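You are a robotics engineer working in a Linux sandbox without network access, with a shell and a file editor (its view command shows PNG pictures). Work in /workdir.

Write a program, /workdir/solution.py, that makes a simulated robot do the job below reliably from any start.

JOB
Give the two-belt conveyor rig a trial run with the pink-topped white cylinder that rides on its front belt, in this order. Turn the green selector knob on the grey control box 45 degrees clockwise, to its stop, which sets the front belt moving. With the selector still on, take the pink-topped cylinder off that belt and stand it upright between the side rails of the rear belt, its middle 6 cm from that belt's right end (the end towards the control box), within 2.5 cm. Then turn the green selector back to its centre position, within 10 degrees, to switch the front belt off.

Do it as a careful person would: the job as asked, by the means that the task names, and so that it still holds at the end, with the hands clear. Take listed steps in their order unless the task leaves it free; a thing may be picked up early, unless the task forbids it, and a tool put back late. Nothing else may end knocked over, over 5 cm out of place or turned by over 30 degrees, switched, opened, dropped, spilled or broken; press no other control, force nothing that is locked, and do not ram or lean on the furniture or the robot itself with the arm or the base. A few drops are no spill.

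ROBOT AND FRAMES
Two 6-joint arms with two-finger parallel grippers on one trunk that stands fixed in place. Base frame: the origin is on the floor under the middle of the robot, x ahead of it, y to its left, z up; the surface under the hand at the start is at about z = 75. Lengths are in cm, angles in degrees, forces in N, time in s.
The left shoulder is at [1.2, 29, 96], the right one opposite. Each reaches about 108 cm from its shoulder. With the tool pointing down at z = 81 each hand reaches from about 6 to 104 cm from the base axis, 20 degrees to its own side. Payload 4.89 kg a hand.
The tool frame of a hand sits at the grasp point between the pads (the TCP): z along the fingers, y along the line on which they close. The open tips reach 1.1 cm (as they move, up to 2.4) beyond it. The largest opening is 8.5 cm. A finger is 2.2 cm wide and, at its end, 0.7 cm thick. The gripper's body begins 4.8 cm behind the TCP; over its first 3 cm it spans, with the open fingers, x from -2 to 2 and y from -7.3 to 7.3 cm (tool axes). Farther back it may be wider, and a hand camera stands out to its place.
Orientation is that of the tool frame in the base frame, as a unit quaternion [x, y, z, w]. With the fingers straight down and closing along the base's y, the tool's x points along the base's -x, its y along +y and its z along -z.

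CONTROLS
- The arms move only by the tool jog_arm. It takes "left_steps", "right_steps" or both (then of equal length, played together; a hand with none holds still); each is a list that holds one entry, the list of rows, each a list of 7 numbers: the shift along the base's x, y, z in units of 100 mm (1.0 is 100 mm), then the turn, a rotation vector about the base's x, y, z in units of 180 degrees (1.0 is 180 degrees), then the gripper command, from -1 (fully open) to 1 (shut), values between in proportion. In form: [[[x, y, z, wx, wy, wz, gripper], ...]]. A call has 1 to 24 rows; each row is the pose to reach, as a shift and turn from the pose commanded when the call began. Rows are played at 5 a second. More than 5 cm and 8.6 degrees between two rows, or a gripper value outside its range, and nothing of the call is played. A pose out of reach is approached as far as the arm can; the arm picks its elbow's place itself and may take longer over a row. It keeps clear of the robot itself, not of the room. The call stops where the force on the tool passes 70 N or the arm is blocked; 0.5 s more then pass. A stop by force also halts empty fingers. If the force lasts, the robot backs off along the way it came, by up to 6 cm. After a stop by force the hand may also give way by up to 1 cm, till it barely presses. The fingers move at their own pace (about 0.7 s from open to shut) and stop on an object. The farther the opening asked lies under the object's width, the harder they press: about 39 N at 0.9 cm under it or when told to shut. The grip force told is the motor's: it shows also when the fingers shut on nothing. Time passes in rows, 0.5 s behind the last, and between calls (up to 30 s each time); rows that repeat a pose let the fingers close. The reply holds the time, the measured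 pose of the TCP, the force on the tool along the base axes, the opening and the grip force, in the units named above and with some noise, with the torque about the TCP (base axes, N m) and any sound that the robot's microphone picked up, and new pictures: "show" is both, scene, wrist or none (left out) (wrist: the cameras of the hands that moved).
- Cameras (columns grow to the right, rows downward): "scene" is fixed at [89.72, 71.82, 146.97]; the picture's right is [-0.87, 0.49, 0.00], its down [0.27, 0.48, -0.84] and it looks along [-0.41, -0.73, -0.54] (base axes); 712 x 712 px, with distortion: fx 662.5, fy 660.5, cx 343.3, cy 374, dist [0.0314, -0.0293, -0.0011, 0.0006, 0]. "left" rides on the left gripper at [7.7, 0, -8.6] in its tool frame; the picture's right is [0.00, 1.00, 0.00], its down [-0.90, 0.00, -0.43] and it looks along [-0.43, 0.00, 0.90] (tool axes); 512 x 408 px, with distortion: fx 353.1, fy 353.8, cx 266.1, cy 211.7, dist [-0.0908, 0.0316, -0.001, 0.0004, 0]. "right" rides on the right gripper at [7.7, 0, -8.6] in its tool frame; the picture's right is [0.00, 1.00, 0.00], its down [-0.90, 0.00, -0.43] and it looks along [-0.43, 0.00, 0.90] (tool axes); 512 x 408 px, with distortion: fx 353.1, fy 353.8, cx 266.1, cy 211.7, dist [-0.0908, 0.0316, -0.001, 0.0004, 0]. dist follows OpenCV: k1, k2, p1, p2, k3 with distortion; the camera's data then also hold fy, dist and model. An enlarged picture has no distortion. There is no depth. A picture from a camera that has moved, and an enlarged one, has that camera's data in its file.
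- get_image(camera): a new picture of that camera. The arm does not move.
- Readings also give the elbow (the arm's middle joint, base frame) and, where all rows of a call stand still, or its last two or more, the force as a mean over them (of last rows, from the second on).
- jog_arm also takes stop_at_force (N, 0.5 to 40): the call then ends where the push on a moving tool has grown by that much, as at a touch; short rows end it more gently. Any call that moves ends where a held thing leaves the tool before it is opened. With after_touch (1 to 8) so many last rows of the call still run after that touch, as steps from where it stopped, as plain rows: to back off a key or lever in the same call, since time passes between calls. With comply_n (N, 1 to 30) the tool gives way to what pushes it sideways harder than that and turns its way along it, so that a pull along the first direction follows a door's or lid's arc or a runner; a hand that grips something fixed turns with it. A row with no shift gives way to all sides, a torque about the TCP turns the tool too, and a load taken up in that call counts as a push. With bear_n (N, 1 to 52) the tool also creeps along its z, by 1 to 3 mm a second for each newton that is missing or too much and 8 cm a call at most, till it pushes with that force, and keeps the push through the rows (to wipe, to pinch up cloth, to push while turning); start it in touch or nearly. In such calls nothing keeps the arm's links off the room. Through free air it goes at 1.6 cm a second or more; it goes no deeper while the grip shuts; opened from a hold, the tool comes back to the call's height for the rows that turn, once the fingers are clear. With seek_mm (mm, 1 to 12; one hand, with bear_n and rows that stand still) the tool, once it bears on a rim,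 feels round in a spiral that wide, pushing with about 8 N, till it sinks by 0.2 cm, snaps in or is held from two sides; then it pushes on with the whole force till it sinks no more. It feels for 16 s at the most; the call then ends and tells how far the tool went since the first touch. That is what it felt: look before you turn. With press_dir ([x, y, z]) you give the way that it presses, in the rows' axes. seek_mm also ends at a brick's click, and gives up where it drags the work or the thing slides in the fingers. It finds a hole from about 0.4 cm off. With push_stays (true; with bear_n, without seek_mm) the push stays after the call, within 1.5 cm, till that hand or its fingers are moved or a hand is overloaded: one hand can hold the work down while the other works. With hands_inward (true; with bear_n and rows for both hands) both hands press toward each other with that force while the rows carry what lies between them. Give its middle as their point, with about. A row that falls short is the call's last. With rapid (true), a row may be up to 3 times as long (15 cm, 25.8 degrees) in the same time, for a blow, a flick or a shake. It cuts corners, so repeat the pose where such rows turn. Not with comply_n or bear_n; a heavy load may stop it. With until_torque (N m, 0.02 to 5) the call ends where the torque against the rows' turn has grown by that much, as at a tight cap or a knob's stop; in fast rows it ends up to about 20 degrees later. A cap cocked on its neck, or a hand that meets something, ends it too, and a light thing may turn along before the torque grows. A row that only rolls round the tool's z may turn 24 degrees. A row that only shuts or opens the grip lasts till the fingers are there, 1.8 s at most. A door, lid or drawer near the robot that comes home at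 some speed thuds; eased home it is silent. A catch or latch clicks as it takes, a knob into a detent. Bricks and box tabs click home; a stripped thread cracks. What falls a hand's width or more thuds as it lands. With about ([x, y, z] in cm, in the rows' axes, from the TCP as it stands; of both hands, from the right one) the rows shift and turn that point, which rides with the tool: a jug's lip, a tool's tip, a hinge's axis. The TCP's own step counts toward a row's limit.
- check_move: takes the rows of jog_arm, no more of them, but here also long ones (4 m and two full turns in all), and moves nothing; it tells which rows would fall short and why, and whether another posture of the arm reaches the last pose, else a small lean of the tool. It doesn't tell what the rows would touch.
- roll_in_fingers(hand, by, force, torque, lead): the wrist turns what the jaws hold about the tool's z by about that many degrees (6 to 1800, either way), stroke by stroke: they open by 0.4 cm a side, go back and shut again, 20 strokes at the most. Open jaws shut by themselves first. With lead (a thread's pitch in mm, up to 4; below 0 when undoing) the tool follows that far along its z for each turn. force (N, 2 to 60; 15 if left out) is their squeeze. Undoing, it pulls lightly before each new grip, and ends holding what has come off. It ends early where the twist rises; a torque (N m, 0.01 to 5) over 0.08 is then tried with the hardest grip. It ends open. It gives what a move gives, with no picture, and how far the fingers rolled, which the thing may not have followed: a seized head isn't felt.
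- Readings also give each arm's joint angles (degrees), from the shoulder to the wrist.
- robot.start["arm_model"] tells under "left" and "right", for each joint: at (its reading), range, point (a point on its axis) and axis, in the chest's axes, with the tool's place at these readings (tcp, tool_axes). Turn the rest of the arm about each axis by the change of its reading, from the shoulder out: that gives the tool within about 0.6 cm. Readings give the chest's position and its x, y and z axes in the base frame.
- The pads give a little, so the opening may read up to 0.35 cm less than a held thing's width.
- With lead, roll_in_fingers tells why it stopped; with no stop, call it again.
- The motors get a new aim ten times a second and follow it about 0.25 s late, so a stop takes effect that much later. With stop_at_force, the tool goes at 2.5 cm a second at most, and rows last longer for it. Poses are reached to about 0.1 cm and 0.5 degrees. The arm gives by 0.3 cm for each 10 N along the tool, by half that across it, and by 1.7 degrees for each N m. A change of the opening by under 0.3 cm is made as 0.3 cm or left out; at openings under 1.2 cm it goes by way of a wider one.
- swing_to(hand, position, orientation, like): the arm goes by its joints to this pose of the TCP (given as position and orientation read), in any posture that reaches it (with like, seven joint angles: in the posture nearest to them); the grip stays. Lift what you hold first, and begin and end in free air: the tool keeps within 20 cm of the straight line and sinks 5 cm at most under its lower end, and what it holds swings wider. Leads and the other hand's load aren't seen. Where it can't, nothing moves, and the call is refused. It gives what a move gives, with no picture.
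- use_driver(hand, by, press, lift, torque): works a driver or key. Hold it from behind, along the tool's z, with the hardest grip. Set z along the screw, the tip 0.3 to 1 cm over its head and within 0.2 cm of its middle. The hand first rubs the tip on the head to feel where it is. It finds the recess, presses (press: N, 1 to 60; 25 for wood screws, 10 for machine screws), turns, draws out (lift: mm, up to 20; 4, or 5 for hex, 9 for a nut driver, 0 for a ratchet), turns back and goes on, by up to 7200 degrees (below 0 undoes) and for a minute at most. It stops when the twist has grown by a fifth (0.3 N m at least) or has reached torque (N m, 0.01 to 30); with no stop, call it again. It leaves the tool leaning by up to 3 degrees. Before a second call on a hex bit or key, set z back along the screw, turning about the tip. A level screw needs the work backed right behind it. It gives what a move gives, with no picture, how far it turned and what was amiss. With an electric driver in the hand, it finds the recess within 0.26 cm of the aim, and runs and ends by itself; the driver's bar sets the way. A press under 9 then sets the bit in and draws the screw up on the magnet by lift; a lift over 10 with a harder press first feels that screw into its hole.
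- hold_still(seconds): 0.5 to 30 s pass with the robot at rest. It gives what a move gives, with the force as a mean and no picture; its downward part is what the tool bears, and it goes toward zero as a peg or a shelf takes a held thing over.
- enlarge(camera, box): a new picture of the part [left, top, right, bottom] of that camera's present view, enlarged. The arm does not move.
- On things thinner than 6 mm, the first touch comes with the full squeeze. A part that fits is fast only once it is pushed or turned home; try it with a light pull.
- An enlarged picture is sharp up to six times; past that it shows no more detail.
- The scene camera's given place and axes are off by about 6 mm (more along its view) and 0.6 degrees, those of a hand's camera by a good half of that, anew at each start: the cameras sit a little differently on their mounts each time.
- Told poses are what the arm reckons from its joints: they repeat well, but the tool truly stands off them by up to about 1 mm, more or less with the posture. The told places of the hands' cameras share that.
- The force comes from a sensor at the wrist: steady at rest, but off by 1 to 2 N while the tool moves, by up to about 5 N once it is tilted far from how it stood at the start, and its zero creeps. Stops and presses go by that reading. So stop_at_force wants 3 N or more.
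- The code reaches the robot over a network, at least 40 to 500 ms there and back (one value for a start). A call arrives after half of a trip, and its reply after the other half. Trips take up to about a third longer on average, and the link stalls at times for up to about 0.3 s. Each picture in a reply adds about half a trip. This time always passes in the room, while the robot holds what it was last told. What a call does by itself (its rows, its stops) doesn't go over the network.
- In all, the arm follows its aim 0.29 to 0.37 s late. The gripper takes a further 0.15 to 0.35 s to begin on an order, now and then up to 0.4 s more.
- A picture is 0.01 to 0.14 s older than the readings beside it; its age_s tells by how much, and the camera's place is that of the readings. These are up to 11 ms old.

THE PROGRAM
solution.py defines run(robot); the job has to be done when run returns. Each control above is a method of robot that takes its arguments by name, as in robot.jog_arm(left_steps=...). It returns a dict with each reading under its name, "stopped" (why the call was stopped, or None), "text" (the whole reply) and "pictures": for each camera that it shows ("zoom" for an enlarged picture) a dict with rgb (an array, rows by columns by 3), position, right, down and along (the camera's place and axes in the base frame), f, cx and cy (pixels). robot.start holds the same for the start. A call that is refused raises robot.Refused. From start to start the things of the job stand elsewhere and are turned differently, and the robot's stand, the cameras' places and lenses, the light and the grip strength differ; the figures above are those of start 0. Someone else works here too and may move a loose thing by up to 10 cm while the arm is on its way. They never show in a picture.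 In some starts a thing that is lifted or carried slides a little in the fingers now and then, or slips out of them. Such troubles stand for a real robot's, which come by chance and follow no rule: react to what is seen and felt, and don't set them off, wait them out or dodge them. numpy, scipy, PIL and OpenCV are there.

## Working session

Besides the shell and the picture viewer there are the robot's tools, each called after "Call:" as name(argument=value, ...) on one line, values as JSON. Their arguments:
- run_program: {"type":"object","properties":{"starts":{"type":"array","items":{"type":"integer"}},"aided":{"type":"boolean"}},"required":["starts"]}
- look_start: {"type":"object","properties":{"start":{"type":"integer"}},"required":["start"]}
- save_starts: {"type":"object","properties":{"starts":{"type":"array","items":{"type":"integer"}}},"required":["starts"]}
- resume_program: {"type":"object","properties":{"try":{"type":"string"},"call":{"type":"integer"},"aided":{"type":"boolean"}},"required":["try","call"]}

Start 0 reads:
time: 0.0
left_position: [55.2, 9.65, 107.1]
left_orientation: [0.002, 1.0, 0.0, -0.001]
left_ft_force: [0.0, 0.0, 0.0]
left_ft_torque: [0.0, 0.0, 0.0]
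left_grip_width: 8.52
left_grasp_force: 0.0
left_joint angles: [20.2, 11.8, 0.0, 87.4, 99.1, 90.0, 20.0]
left_elbow: [13.89, 38.3, 137.59]
right_position: [49.02, -27.21, 115.53]
right_orientation: [0.0, 1.0, 0.0, 0.0]
right_ft_force: [0.0, 0.0, 0.0]
right_ft_torque: [0.0, 0.0, 0.0]
right_grip_width: 8.52
right_grasp_force: 0.1
right_joint angles: [1.9, -7.7, 0.0, 95.4, 87.7, 90.0, 1.9]
right_elbow: [0.3, -41.51, 138.1]
chest position: [-0.01, -0.0, 95.98]
chest axes: [[1.0, 0.0, 0.0], [0.0, 1.0, 0.0], [0.0, 0.0, 1.0]]
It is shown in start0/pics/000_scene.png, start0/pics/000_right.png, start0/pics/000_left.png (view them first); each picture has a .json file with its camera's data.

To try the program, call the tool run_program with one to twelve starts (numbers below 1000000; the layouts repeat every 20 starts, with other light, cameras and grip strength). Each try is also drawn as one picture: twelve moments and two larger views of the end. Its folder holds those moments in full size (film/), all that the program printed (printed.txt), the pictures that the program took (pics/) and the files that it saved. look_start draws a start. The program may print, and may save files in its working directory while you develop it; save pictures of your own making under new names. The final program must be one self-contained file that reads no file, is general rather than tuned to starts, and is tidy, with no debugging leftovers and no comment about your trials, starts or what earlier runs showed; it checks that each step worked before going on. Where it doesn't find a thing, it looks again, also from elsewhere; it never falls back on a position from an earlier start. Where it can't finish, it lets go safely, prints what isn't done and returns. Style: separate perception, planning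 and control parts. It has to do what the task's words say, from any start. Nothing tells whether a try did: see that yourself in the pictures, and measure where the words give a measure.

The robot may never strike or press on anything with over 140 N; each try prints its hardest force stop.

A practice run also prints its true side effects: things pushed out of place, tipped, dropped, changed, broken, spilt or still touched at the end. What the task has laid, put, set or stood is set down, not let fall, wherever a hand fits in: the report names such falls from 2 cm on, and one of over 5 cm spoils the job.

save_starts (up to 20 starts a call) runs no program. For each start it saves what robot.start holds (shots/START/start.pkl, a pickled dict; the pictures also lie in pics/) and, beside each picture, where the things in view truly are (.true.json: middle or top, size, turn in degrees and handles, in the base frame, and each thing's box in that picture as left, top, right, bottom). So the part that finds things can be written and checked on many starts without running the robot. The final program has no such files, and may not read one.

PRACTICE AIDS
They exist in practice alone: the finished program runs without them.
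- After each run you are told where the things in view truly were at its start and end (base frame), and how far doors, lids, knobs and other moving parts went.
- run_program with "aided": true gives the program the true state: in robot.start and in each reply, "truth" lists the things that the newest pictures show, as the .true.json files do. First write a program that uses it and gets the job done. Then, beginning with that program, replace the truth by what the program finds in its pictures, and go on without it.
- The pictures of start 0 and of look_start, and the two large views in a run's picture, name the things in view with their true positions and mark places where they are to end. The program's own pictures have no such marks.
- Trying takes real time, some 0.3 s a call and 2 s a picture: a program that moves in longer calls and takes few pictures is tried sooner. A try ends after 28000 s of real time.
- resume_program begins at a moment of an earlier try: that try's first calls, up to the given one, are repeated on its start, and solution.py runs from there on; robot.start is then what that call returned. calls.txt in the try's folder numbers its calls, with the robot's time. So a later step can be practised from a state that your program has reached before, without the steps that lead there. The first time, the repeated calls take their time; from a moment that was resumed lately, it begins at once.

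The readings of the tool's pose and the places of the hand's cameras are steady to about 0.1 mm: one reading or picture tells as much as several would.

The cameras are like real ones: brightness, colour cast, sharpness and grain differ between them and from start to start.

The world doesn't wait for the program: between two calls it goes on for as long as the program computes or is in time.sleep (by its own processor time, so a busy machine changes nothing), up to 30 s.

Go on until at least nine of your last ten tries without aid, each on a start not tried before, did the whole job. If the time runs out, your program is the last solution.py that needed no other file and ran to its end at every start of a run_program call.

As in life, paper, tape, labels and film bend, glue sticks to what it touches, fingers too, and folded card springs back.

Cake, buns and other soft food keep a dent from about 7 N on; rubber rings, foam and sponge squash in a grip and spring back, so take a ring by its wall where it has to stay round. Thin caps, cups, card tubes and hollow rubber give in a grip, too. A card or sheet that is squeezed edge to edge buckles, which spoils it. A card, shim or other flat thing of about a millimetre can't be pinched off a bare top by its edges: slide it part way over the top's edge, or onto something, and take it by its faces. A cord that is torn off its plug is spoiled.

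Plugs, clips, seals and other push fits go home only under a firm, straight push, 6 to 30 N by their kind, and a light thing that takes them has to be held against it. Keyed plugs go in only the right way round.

```bash
cd /workdir; ls -laR . | head -50; cat start0/pics/*.json; nproc; python3 -V
```

```text
.:
total 16
drwxr-xr-x  4 agent agent 4096 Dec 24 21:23 .
drwxr-xr-x 22 root  root  4096 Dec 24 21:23 ..
drwxr-xr-x  2 agent agent 4096 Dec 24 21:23 pics
drwxr-xr-x  3 agent agent 4096 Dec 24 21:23 start0

./pics:
total 8
drwxr-xr-x 2 agent agent 4096 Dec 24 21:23 .
drwxr-xr-x 4 agent agent 4096 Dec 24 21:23 ..

./start0:
total 12
drwxr-xr-x 3 agent agent 4096 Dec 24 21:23 .
drwxr-xr-x 4 agent agent 4096 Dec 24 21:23 ..
drwxr-xr-x 2 agent agent 4096 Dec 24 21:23 pics

./start0/pics:
total 1412
drwxr-xr-x 2 agent agent   4096 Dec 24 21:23 .
drwxr-xr-x 3 agent agent   4096 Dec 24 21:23 ..
-rw-r--r-- 1 agent agent    271 Jan  1  1970 000_left.json
-rw-r--r-- 1 agent agent 298568 Jan  1  1970 000_left.png
-rw-r--r-- 1 agent agent    273 Jan  1  1970 000_right.json
-rw-r--r-- 1 agent agent 282247 Jan  1  1970 000_right.png
-rw-r--r-- 1 agent agent    275 Jan  1  1970 000_scene.json
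-rw-r--r-- 1 agent agent 842212 Jan  1  1970 000_scene.png
{"position": [47.51, 9.64, 115.77], "right": [0.0037, 1.0, 0.0008], "down": [0.9036, -0.0037, 0.4285], "along": [0.4285, -0.0008, -0.9036], "f": 353.1, "cx": 266.1, "cy": 211.7, "fy": 353.8, "dist": [-0.0908, 0.0316, -0.001, 0.0004, 0], "model": "radial", "age_s": 0.115}{"position": [41.4, -27.18, 124.18], "right": [0.0015, 1.0, -0.0001], "down": [0.9026, -0.0013, 0.4305], "along": [0.4305, -0.0006, -0.9026], "f": 353.1, "cx": 266.1, "cy": 211.7, "fy": 353.8, "dist": [-0.0908, 0.0316, -0.001, 0.0004, 0], "model": "radial", "age_s": 0.131}{"position": [89.72, 71.82, 146.97], "right": [-0.8734, 0.4871, 0.0], "down": [0.2654, 0.4759, -0.8385], "along": [-0.4084, -0.7323, -0.5449], "f": 662.5, "cx": 343.3, "cy": 374.0, "fy": 660.5, "dist": [0.0314, -0.0293, -0.0011, 0.0006, 0], "model": "radial", "age_s": 0.138}2
Python 3.13.15
```

View /workdir/start0/pics/000_scene.png

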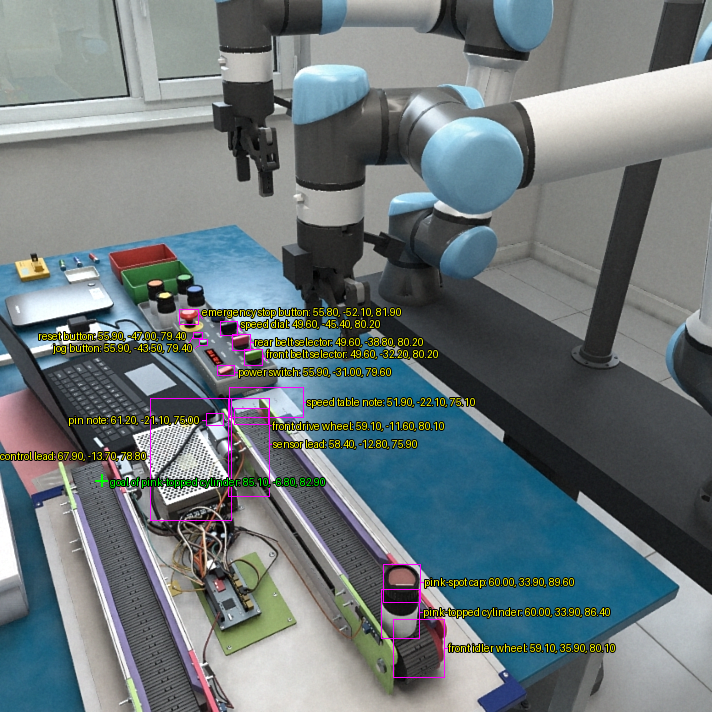

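View /workdir/start0/pics/000_right.png

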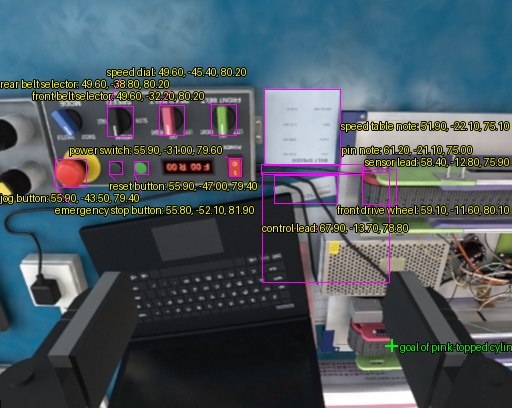

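View /workdir/start0/pics/000_left.png

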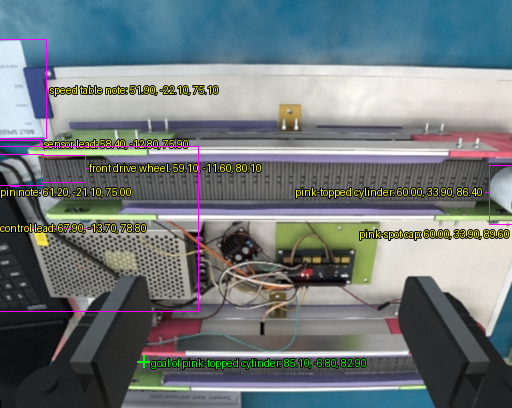

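Call:
save_starts(starts=[0,1,2,3,4,5,6,7,8,9,10,11,12,13,14,15,16,17,18,19])

```text
shots/0: start.pkl, pics/000_scene.true.json, pics/000_right.true.json, pics/000_left.true.json
shots/1: start.pkl, pics/000_scene.true.json, pics/000_right.true.json, pics/000_left.true.json
shots/2: start.pkl, pics/000_scene.true.json, pics/000_right.true.json, pics/000_left.true.json
shots/3: start.pkl, pics/000_scene.true.json, pics/000_right.true.json, pics/000_left.true.json
shots/4: start.pkl, pics/000_scene.true.json, pics/000_right.true.json, pics/000_left.true.json
shots/5: start.pkl, pics/000_scene.true.json, pics/000_right.true.json, pics/000_left.true.json
shots/6: start.pkl, pics/000_scene.true.json, pics/000_right.true.json, pics/000_left.true.json
shots/7: start.pkl, pics/000_scene.true.json, pics/000_right.true.json, pics/000_left.true.json
shots/8: start.pkl, pics/000_scene.true.json, pics/000_right.true.json, pics/000_left.true.json
shots/9: start.pkl, pics/000_scene.true.json, pics/000_right.true.json, pics/000_left.true.json
shots/10: start.pkl, pics/000_scene.true.json, pics/000_right.true.json, pics/000_left.true.json
shots/11: start.pkl, pics/000_scene.true.json, pics/000_right.true.json, pics/000_left.true.json
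shots/12: start.pkl, pics/000_scene.true.json, pics/000_right.true.json, pics/000_left.true.json
shots/13: start.pkl, pics/000_scene.true.json, pics/000_right.true.json, pics/000_left.true.json
shots/14: start.pkl, pics/000_scene.true.json, pics/000_right.true.json, pics/000_left.true.json
shots/15: start.pkl, pics/000_scene.true.json, pics/000_right.true.json, pics/000_left.true.json
shots/16: start.pkl, pics/000_scene.true.json, pics/000_right.true.json, pics/000_left.true.json
shots/17: start.pkl, pics/000_scene.true.json, pics/000_right.true.json, pics/000_left.true.json
shots/18: start.pkl, pics/000_scene.true.json, pics/000_right.true.json, pics/000_left.true.json
shots/19: start.pkl, pics/000_scene.true.json, pics/000_right.true.json, pics/000_left.true.json
```

```bash
cd /workdir; ls -R shots/0; cat shots/0/pics/000_scene.true.json; echo; python3 -c "
import pickle
d=pickle.load(open('shots/0/start.pkl','rb'))
for k,v in d.items():
    if k=='pictures':
        for c,p in v.items(): print(c,{a:(b if a!='rgb' else b.shape) for a,b in p.items()})
    else: print(k,':',v)
"
```

```text
shots/0:
pics
start.pkl

shots/0/pics:
000_left.json
000_left.png
000_left.true.json
000_right.json
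000_right.png
000_right.true.json
000_scene.json
000_scene.png
000_scene.true.json
{"time_s": 0.0, "things": [{"name": "front belt selector", "centre": [49.6, -32.2, 80.2], "handles": [[49.6, -32.2, 80.7]], "moves": "turns", "axis": [0.0, 0.0, -1.0], "pivot": [49.6, -32.2, 79.2], "now": 0.0, "shut_open": [-45.0, 45.0], "box": [244, 349, 262, 365]}, {"name": "pink-topped cylinder", "centre": [60.0, 33.9, 86.4], "size": [4.0, 4.0, 7.0], "yaw": -90.0, "tilt": 0, "foot_top_z": [82.9, 89.9], "box": [381, 589, 419, 638]}, {"name": "rear belt right end", "top": [85.1, -6.8, 82.9], "size": [7.2, 4.6], "yaw": -90.0}, {"name": "pink-spot cap", "centre": [60.0, 33.9, 89.6], "size": [3.7, 3.7, 1.2], "yaw": -90.0, "tilt": 0, "foot_top_z": [89.0, 90.2], "box": [383, 564, 420, 602]}, {"name": "front drive wheel", "centre": [59.1, -11.6, 80.1], "moves": "turns", "axis": [1.0, 0.0, 0.0], "pivot": [59.7, -11.6, 80.1], "now": 0.0, "shut_open": [0.0, 360.0], "box": [234, 408, 268, 424]}, {"name": "power switch", "centre": [55.9, -31.0, 79.6], "handles": [[56.0, -31.0, 80.0]], "moves": "turns", "axis": [0.0, 1.0, 0.0], "pivot": [55.9, -31.0, 79.5], "now": 11.0, "shut_open": [-11.0, 11.0], "box": [217, 365, 234, 375]}, {"name": "rear belt selector", "centre": [49.6, -38.8, 80.2], "handles": [[49.6, -38.8, 80.7]], "moves": "turns", "axis": [0.0, 0.0, -1.0], "pivot": [49.6, -38.8, 79.2], "now": 0.0, "shut_open": [-45.0, 45.0], "box": [232, 334, 250, 350]}, {"name": "front idler wheel", "centre": [59.1, 35.9, 80.1], "moves": "turns", "axis": [1.0, 0.0, 0.0], "pivot": [59.7, 35.9, 80.1], "now": 0.0, "shut_open": [0.0, 360.0], "box": [393, 619, 444, 677]}, {"name": "sensor lead", "centre": [58.4, -12.8, 75.9], "corners": [[62.3, 1.0, 76.5], [61.2, 0.7, 76.4], [56.9, -27.7, 75.5], [56.9, -27.7, 75.5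]], "top_z": 76.5, "box": [228, 398, 269, 496]}, {"name": "control lead", "centre": [67.9, -13.7, 78.8], "corners": [[78.1, -0.8, 79.4], [78.0, 0.2, 78.5], [58.1, -27.6, 75.9], [58.1, -27.6, 75.9]], "top_z": 80.8, "box": [150, 398, 231, 520]}, {"name": "speed dial", "centre": [49.6, -45.4, 80.2], "handles": [[49.6, -45.4, 80.7]], "moves": "turns", "axis": [0.0, 0.0, -1.0], "pivot": [49.6, -45.4, 79.2], "now": 90.0, "shut_open": [0.0, 180.0], "box": [220, 321, 237, 335]}, {"name": "jog button", "centre": [55.9, -43.5, 79.4], "handles": [[55.9, -43.5, 79.9]], "moves": "slides", "axis": [0.0, 0.0, -1.0], "now": -0.0, "shut_open": [0.0, 0.3], "box": [199, 339, 207, 345]}, {"name": "speed table note", "centre": [51.9, -22.1, 75.1], "corners": [[57.1, -27.1, 75.0], [57.2, -17.1, 75.0], [46.7, -17.1, 75.0], [46.6, -27.1, 75.0]], "top_z": 75.1, "own_corners": [[46.7, -17.1, 75.0], [46.6, -27.1, 75.0], [57.1, -27.1, 75.0], [57.2, -17.1, 75.0]], "lies_open": 1.0, "box": [229, 387, 303, 417]}, {"name": "reset button", "centre": [55.9, -47.0, 79.4], "handles": [[55.9, -47.0, 79.9]], "moves": "slides", "axis": [0.0, 0.0, -1.0], "now": -0.0, "shut_open": [0.0, 0.3], "box": [193, 332, 202, 338]}, {"name": "emergency stop button", "centre": [55.8, -52.1, 81.9], "handles": [[55.8, -52.1, 82.1]], "moves": "slides", "axis": [0.0, 0.0, -1.0], "now": 0.0, "shut_open": [0.0, 0.6], "box": [179, 309, 198, 324]}, {"name": "pin note", "centre": [61.2, -21.1, 75.0], "corners": [[63.6, -25.1, 75.0], [61.7, -16.3, 75.0], [58.7, -17.0, 75.0], [60.6, -25.8, 75.0]], "top_z": 75.1, "own_corners": [[58.7, -17.0, 75.0], [60.6, -25.8, 75.0], [63.6, -25.1, 75.0], [61.7, -16.3, 75.0]], "lies_open": 1.0, "box": [206, 413, 223, 425]}]}
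stopped : None
text : time: 0.0
left_position: [55.2, 9.65, 107.1]
left_orientation: [0.002, 1.0, 0.0, -0.001]
left_ft_force: [0.0, 0.0, 0.0]
left_ft_torque: [0.0, 0.0, 0.0]
left_grip_width: 8.52
left_grasp_force: 0.0
left_joint angles: [20.2, 11.8, 0.0, 87.4, 99.1, 90.0, 20.0]
left_elbow: [13.89, 38.3, 137.59]
right_position: [49.02, -27.21, 115.53]
right_orientation: [0.0, 1.0, 0.0, 0.0]
right_ft_force: [0.0, 0.0, 0.0]
right_ft_torque: [0.0, 0.0, 0.0]
right_grip_width: 8.52
right_grasp_force: 0.1
right_joint angles: [1.9, -7.7, 0.0, 95.4, 87.7, 90.0, 1.9]
right_elbow: [0.3, -41.51, 138.1]
chest position: [-0.01, -0.0, 95.98]
chest axes: [[1.0, 0.0, 0.0], [0.0, 1.0, 0.0], [0.0, 0.0, 1.0]]
time : 0.0
left_position : [55.2, 9.65, 107.1]
left_orientation : [0.002, 1.0, 0.0, -0.001]
left_ft_force : [0.0, 0.0, 0.0]
left_ft_torque : [0.0, 0.0, 0.0]
left_grip_width : 8.52
left_grasp_force : 0.0
left_joint angles : [20.2, 11.8, 0.0, 87.4, 99.1, 90.0, 20.0]
left_elbow : [13.89, 38.3, 137.59]
right_position : [49.02, -27.21, 115.53]
right_orientation : [0.0, 1.0, 0.0, 0.0]
right_ft_force : [0.0, 0.0, 0.0]
right_ft_torque : [0.0, 0.0, 0.0]
right_grip_width : 8.52
right_grasp_force : 0.1
right_joint angles : [1.9, -7.7, 0.0, 95.4, 87.7, 90.0, 1.9]
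right_elbow : [0.3, -41.51, 138.1]
chest position : [-0.01, -0.0, 95.98]
chest axes : [[1.0, 0.0, 0.0], [0.0, 1.0, 0.0], [0.0, 0.0, 1.0]]
scene {'position': array([ 89.72,  71.82, 146.97]), 'right': array([-0.8734,  0.4871,  0.    ]), 'down': array([ 0.2654,  0.4759, -0.8385]), 'along': array([-0.4084, -0.7323, -0.5449]), 'f': 662.5, 'cx': 343.3, 'cy': 374.0, 'fy': 660.5, 'dist': array([ 0.0314, -0.0293, -0.0011,  0.0006,  0.    ]), 'model': 'radial', 'age_s': 0.138, 'rgb': (712, 712, 3)}
right {'position': array([ 41.4 , -27.18, 124.18]), 'right': array([ 1.5e-03,  1.0e+00, -1.0e-04]), 'down': array([ 0.9026, -0.0013,  0.4305]), 'along': array([ 4.305e-01, -6.000e-04, -9.026e-01]), 'f': 353.1, 'cx': 266.1, 'cy': 211.7, 'fy': 353.8, 'dist': array([-0.0908,  0.0316, -0.001 ,  0.0004,  0.    ]), 'model': 'radial', 'age_s': 0.131, 'rgb': (408, 512, 3)}
left {'position': array([ 47.51,   9.64, 115.77]), 'right': array([3.7e-03, 1.0e+00, 8.0e-04]), 'down': array([ 0.9036, -0.0037,  0.4285]), 'along': array([ 4.285e-01, -8.000e-04, -9.036e-01]), 'f': 353.1, 'cx': 266.1, 'cy': 211.7, 'fy': 353.8, 'dist': array([-0.0908,  0.0316, -0.001 ,  0.0004,  0.    ]), 'model': 'radial', 'age_s': 0.115, 'rgb': (408, 512, 3)}
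arm_model : {'left': {'at': [20.16, 11.79, 0.0, 87.44, 99.11, 89.99, 20.0], 'range': [[-170.0, 170.0], [-95.0, 112.0], [0.0, 0.0], [2.0, 164.0], [-66.0, 273.0], [-170.0, 170.0], [-175.0, 175.0]], 'point': [[6.0, 42.0, 0.0], [1.24, 29.05, 0.0], [1.24, 29.05, 0.0], [13.91, 38.35, 41.6], [50.23, 25.01, 35.31], [45.86, 13.09, 35.31], [55.22, 9.65, 25.29]], 'axis': [[0.0, 0.0, -1.0], [0.3446, 0.9387, 0.0], [0.0, 0.0, 0.0], [0.3446, 0.9387, 0.0], [-0.3446, -0.9387, 0.0], [0.9387, -0.3446, -0.0021], [0.0021, -0.0005, 1.0]], 'slides': [False, False, False, False, False, False, False], 'tcp': [55.19, 9.66, 11.09], 'tool_axes': [[-1.0, 0.0028, 0.0021], [0.0028, 1.0, 0.0005], [-0.0021, 0.0005, -1.0]]}, 'right': {'at': [1.86, -7.71, 0.0, 95.37, 87.67, 90.02, 1.88], 'range': [[-170.0, 170.0], [-95.0, 112.0], [0.0, 0.0], [2.0, 164.0], [-66.0, 273.0], [-170.0, 170.0], [-175.0, 175.0]], 'point': [[6.0, -42.0, 0.0], [5.55, -28.21, 0.0], [5.55, -28.21, 0.0], [0.28, -41.49, 42.12], [39.42, -40.21, 43.71], [39.01, -27.52, 43.71], [49.01, -27.2, 33.72]], 'axis': [[0.0, 0.0, 1.0], [-0.0325, 0.9995, 0.0], [0.0, 0.0, 0.0], [-0.0325, 0.9995, 0.0], [0.0325, -0.9995, 0.0], [-0.9995, -0.0325, -0.0002], [0.0002, -0.0004, -1.0]], 'slides': [False, False, False, False, False, False, False], 'tcp': [49.01, -27.21, 19.51], 'tool_axes': [[-1.0, 0.0004, -0.0002], [0.0004, 1.0, -0.0004], [0.0002, -0.0004, -1.0]]}}
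```

View /workdir/shots/0/pics/000_scene.png

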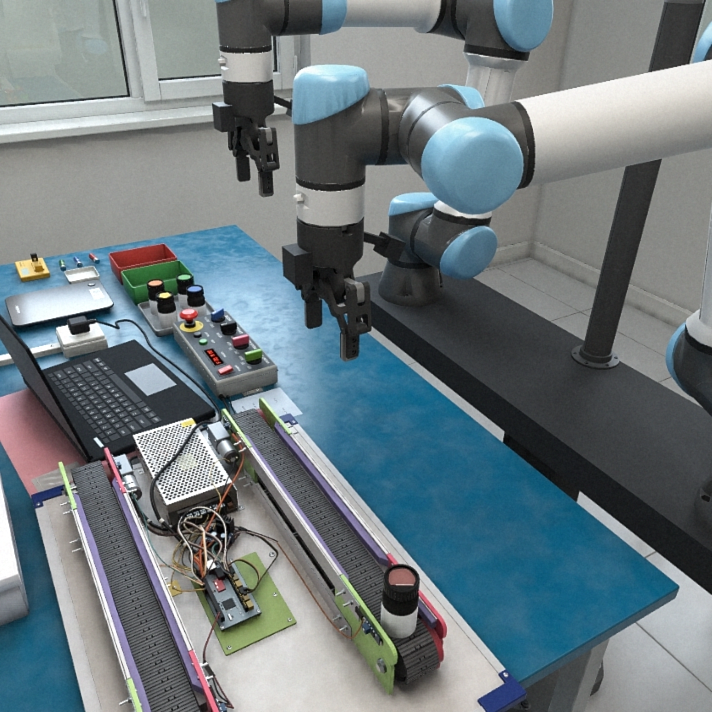

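```bash
cd /workdir; cat > sheet.py <<'E'
import sys,cv2,numpy as np
def sheet(paths,cols,scale,out):
    ims=[cv2.resize(cv2.imread(p),None,fx=scale,fy=scale,interpolation=cv2.INTER_AREA) for p in paths]
    h=max(i.shape[0] for i in ims);w=max(i.shape[1] for i in ims)
    rows=(len(ims)+cols-1)//cols
    S=np.zeros((rows*h,cols*w,3),np.uint8)
    for k,i in enumerate(ims):
        cv2.putText(i,str(k),(4,18),0,0.6,(0,255,255),2)
        S[k//cols*h:k//cols*h+i.shape[0],k%cols*w:k%cols*w+i.shape[1]]=i
    cv2.imwrite(out,S)
if __name__=='__main__':
    for c,s in (('scene',.55),('left',.75),('right',.75)):
        sheet([f'shots/{i}/pics/000_{c}.png' for i in range(20)],5,s,f'/tmp/s_{c}.png')
E
python3 sheet.py; python3 -c "
import json,pickle,numpy as np
for i in range(20):
    d=pickle.load(open(f'shots/{i}/start.pkl','rb'))
    T={}
    for c in ('scene','left','right'):
        for t in json.load(open(f'shots/{i}/pics/000_{c}.true.json'))['things']: T[t['name']]=t
    g=lambda n:(T[n].get('centre') or T[n].get('top')) if n in T else None
    print(i,'L',d['left_position'],'R',d['right_position'],'cam',d['pictures']['scene']['position'],d['chest position'])
    print('   sel',g('front belt selector'),'rsel',g('rear belt selector'),'cyl',g('pink-topped cylinder'),T['pink-topped cylinder']['size'],'goal',g('rear belt right end'),T.get('rear belt right end',{}).get('yaw'),'drv',g('front drive wheel'),'idl',g('front idler wheel'))
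"
```

```text
0 L [55.2, 9.65, 107.1] R [49.02, -27.21, 115.53] cam [ 89.72  71.82 146.97] [-0.01, -0.0, 95.98]
   sel [49.6, -32.2, 80.2] rsel [49.6, -38.8, 80.2] cyl [60.0, 33.9, 86.4] [4.0, 4.0, 7.0] goal [85.1, -6.8, 82.9] -90.0 drv [59.1, -11.6, 80.1] idl [59.1, 35.9, 80.1]
1 L [54.56, 12.85, 112.2] R [50.86, -43.65, 115.24] cam [100.8   45.43 157.03] [-0.0, 0.0, 96.0]
   sel [49.6, -37.2, 80.2] rsel [49.6, -43.8, 80.2] cyl [60.0, 28.9, 86.4] [4.0, 4.0, 7.0] goal [85.1, -11.8, 82.9] -90.0 drv None idl [59.1, 30.9, 80.1]
2 L [47.32, 3.53, 111.74] R [62.65, -50.51, 107.79] cam [ 91.3   44.25 165.55] [-0.0, 0.01, 96.01]
   sel [49.6, -37.2, 80.2] rsel [49.6, -43.8, 80.2] cyl [60.0, 28.9, 86.4] [4.0, 4.0, 7.0] goal [85.0, -11.8, 82.9] -90.0 drv None idl None
3 L [54.42, 13.43, 110.26] R [60.1, -34.93, 111.2] cam [ 81.06  46.97 172.23] [0.01, 0.01, 96.0]
   sel [49.6, -32.2, 80.2] rsel [49.6, -38.8, 80.2] cyl [60.0, 33.9, 86.4] [4.0, 4.0, 7.0] goal [85.0, -6.8, 82.9] -90.0 drv None idl [59.1, 35.9, 80.1]
4 L [57.0, 20.2, 110.31] R [61.17, -32.24, 111.52] cam [ 89.45 -59.29 159.23] [-0.0, -0.01, 95.99]
   sel [59.6, -27.2, 80.2] rsel [59.6, -33.8, 80.2] cyl [70.0, 38.9, 86.4] [4.0, 4.0, 7.0] goal [95.0, -1.8, 82.9] -90.0 drv None idl [69.1, 40.9, 80.1]
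5 L [59.69, 25.88, 110.93] R [51.18, -22.96, 114.68] cam [103.13  69.33 154.4 ] [-0.0, 0.0, 96.01]
   sel [49.6, -22.2, 80.2] rsel [49.6, -28.8, 80.2] cyl [60.0, 43.9, 86.4] [4.0, 4.0, 7.0] goal [85.1, 3.2, 82.9] -90.0 drv [59.1, -1.6, 80.1] idl [59.1, 45.9, 80.1]
6 L [54.26, 13.79, 109.94] R [59.71, -31.32, 112.0] cam [ 91.62  72.43 154.17] [-0.0, -0.01, 96.0]
   sel [59.6, -27.2, 80.2] rsel [59.6, -33.8, 80.2] cyl [70.0, 38.9, 86.4] [4.0, 4.0, 7.0] goal [95.0, -1.8, 82.9] -90.0 drv [69.1, -6.6, 80.1] idl None
7 L [57.64, 18.46, 113.72] R [58.45, -39.82, 112.31] cam [ 88.69  50.66 166.74] [-0.01, -0.01, 95.99]
   sel [59.6, -32.2, 80.2] rsel [59.6, -38.8, 80.2] cyl [70.0, 33.9, 86.4] [4.0, 4.0, 7.0] goal [95.0, -6.8, 82.9] -90.0 drv None idl [69.1, 35.9, 80.1]
8 L [55.99, 2.37, 106.97] R [54.43, -44.92, 109.32] cam [ 83.83  40.62 171.63] [-0.01, 0.0, 96.0]
   sel [59.6, -42.2, 80.2] rsel [59.6, -48.8, 80.2] cyl [70.0, 23.9, 86.4] [4.0, 4.0, 7.0] goal [95.1, -16.8, 82.9] -90.0 drv [69.1, -21.6, 80.1] idl [69.1, 25.9, 80.1]
9 L [55.78, 5.44, 109.33] R [48.74, -36.28, 115.54] cam [ 88.94  71.4  195.19] [0.0, 0.0, 96.02]
   sel [49.6, -37.2, 80.2] rsel [49.6, -43.8, 80.2] cyl [60.0, 28.9, 86.4] [4.0, 4.0, 7.0] goal [85.1, -11.8, 82.9] -90.0 drv [59.1, -16.6, 80.1] idl [59.1, 30.9, 80.1]
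10 L [47.14, 5.56, 111.89] R [64.63, -45.6, 110.15] cam [ 95.5   51.82 155.23] [0.01, 0.01, 95.99]
   sel [49.6, -37.2, 80.2] rsel [49.6, -43.8, 80.2] cyl [60.0, 28.9, 86.4] [4.0, 4.0, 7.0] goal [85.0, -11.8, 82.9] -90.0 drv None idl None
11 L [61.1, 21.48, 107.29] R [49.48, -26.35, 115.46] cam [ 96.24  94.17 177.34] [-0.01, -0.0, 96.01]
   sel [49.6, -27.2, 80.2] rsel [49.6, -33.8, 80.2] cyl [60.0, 34.6, 86.4] [4.0, 4.0, 7.0] goal [85.1, -1.8, 82.9] -90.0 drv [59.1, -6.6, 80.1] idl [59.1, 40.9, 80.1]
12 L [54.98, 11.06, 111.01] R [53.55, -32.09, 113.49] cam [ 73.89  61.56 165.62] [0.01, -0.0, 95.99]
   sel [49.6, -32.2, 80.2] rsel [49.6, -38.8, 80.2] cyl [60.0, 33.9, 86.4] [4.0, 4.0, 7.0] goal [85.0, -6.8, 82.9] -90.0 drv [59.0, -11.6, 80.1] idl [59.1, 35.9, 80.1]
13 L [54.37, 13.62, 109.0] R [61.91, -42.16, 114.14] cam [ 95.56 -99.49 167.77] [-0.01, 0.0, 96.01]
   sel [49.6, -37.2, 80.2] rsel [49.6, -43.8, 80.2] cyl [60.0, 28.9, 86.4] [4.0, 4.0, 7.0] goal [85.1, -11.8, 82.9] -90.0 drv None idl [59.1, 30.9, 80.1]
14 L [54.57, 13.04, 110.76] R [54.11, -40.39, 114.07] cam [105.29  32.43 167.86] [0.0, 0.01, 96.01]
   sel [54.6, -37.2, 80.2] rsel [54.6, -43.8, 80.2] cyl [65.0, 28.9, 86.4] [4.0, 4.0, 7.0] goal [90.0, -11.8, 82.9] -90.0 drv None idl [64.1, 30.9, 80.1]
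15 L [54.03, 14.69, 114.98] R [65.99, -42.09, 110.09] cam [ 95.26  57.28 155.86] [-0.02, 0.02, 96.01]
   sel [54.6, -32.2, 80.2] rsel [54.6, -38.8, 80.2] cyl [65.0, 33.9, 86.4] [4.0, 4.0, 7.0] goal [90.1, -6.8, 82.9] -90.0 drv None idl None
16 L [46.87, 7.21, 113.04] R [60.33, -46.89, 112.71] cam [113.61 -93.36 179.15] [0.0, 0.01, 95.99]
   sel [64.6, -37.2, 80.2] rsel [64.6, -43.8, 80.2] cyl [75.0, 28.9, 86.4] [4.0, 4.0, 7.0] goal [100.0, -11.8, 82.9] -90.0 drv None idl None
17 L [54.94, 11.27, 112.93] R [53.08, -40.73, 109.53] cam [105.7  -29.77 171.94] [0.02, -0.01, 96.0]
   sel [54.6, -37.2, 80.2] rsel [54.6, -43.8, 80.2] cyl [65.0, 28.9, 86.4] [4.0, 4.0, 7.0] goal [90.1, -11.8, 82.9] -90.0 drv [64.1, -16.6, 80.1] idl None
18 L [55.18, 9.72, 108.49] R [62.26, -37.83, 108.36] cam [ 89.19 -70.46 143.84] [-0.0, -0.01, 95.98]
   sel [49.6, -32.2, 80.2] rsel [49.6, -38.8, 80.2] cyl [60.0, 33.9, 86.4] [4.0, 4.0, 7.0] goal [85.0, -6.8, 82.9] -90.0 drv [59.0, -11.6, 80.1] idl None
19 L [55.31, 23.84, 110.05] R [59.73, -18.59, 112.98] cam [ 97.49 -91.24 171.23] [0.01, -0.01, 96.0]
   sel [64.6, -22.2, 80.2] rsel [64.6, -28.8, 80.2] cyl [75.0, 43.9, 86.4] [4.0, 4.0, 7.0] goal [100.1, 3.2, 82.9] -90.0 drv [74.1, -1.6, 80.1] idl [74.1, 45.9, 80.1]
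```

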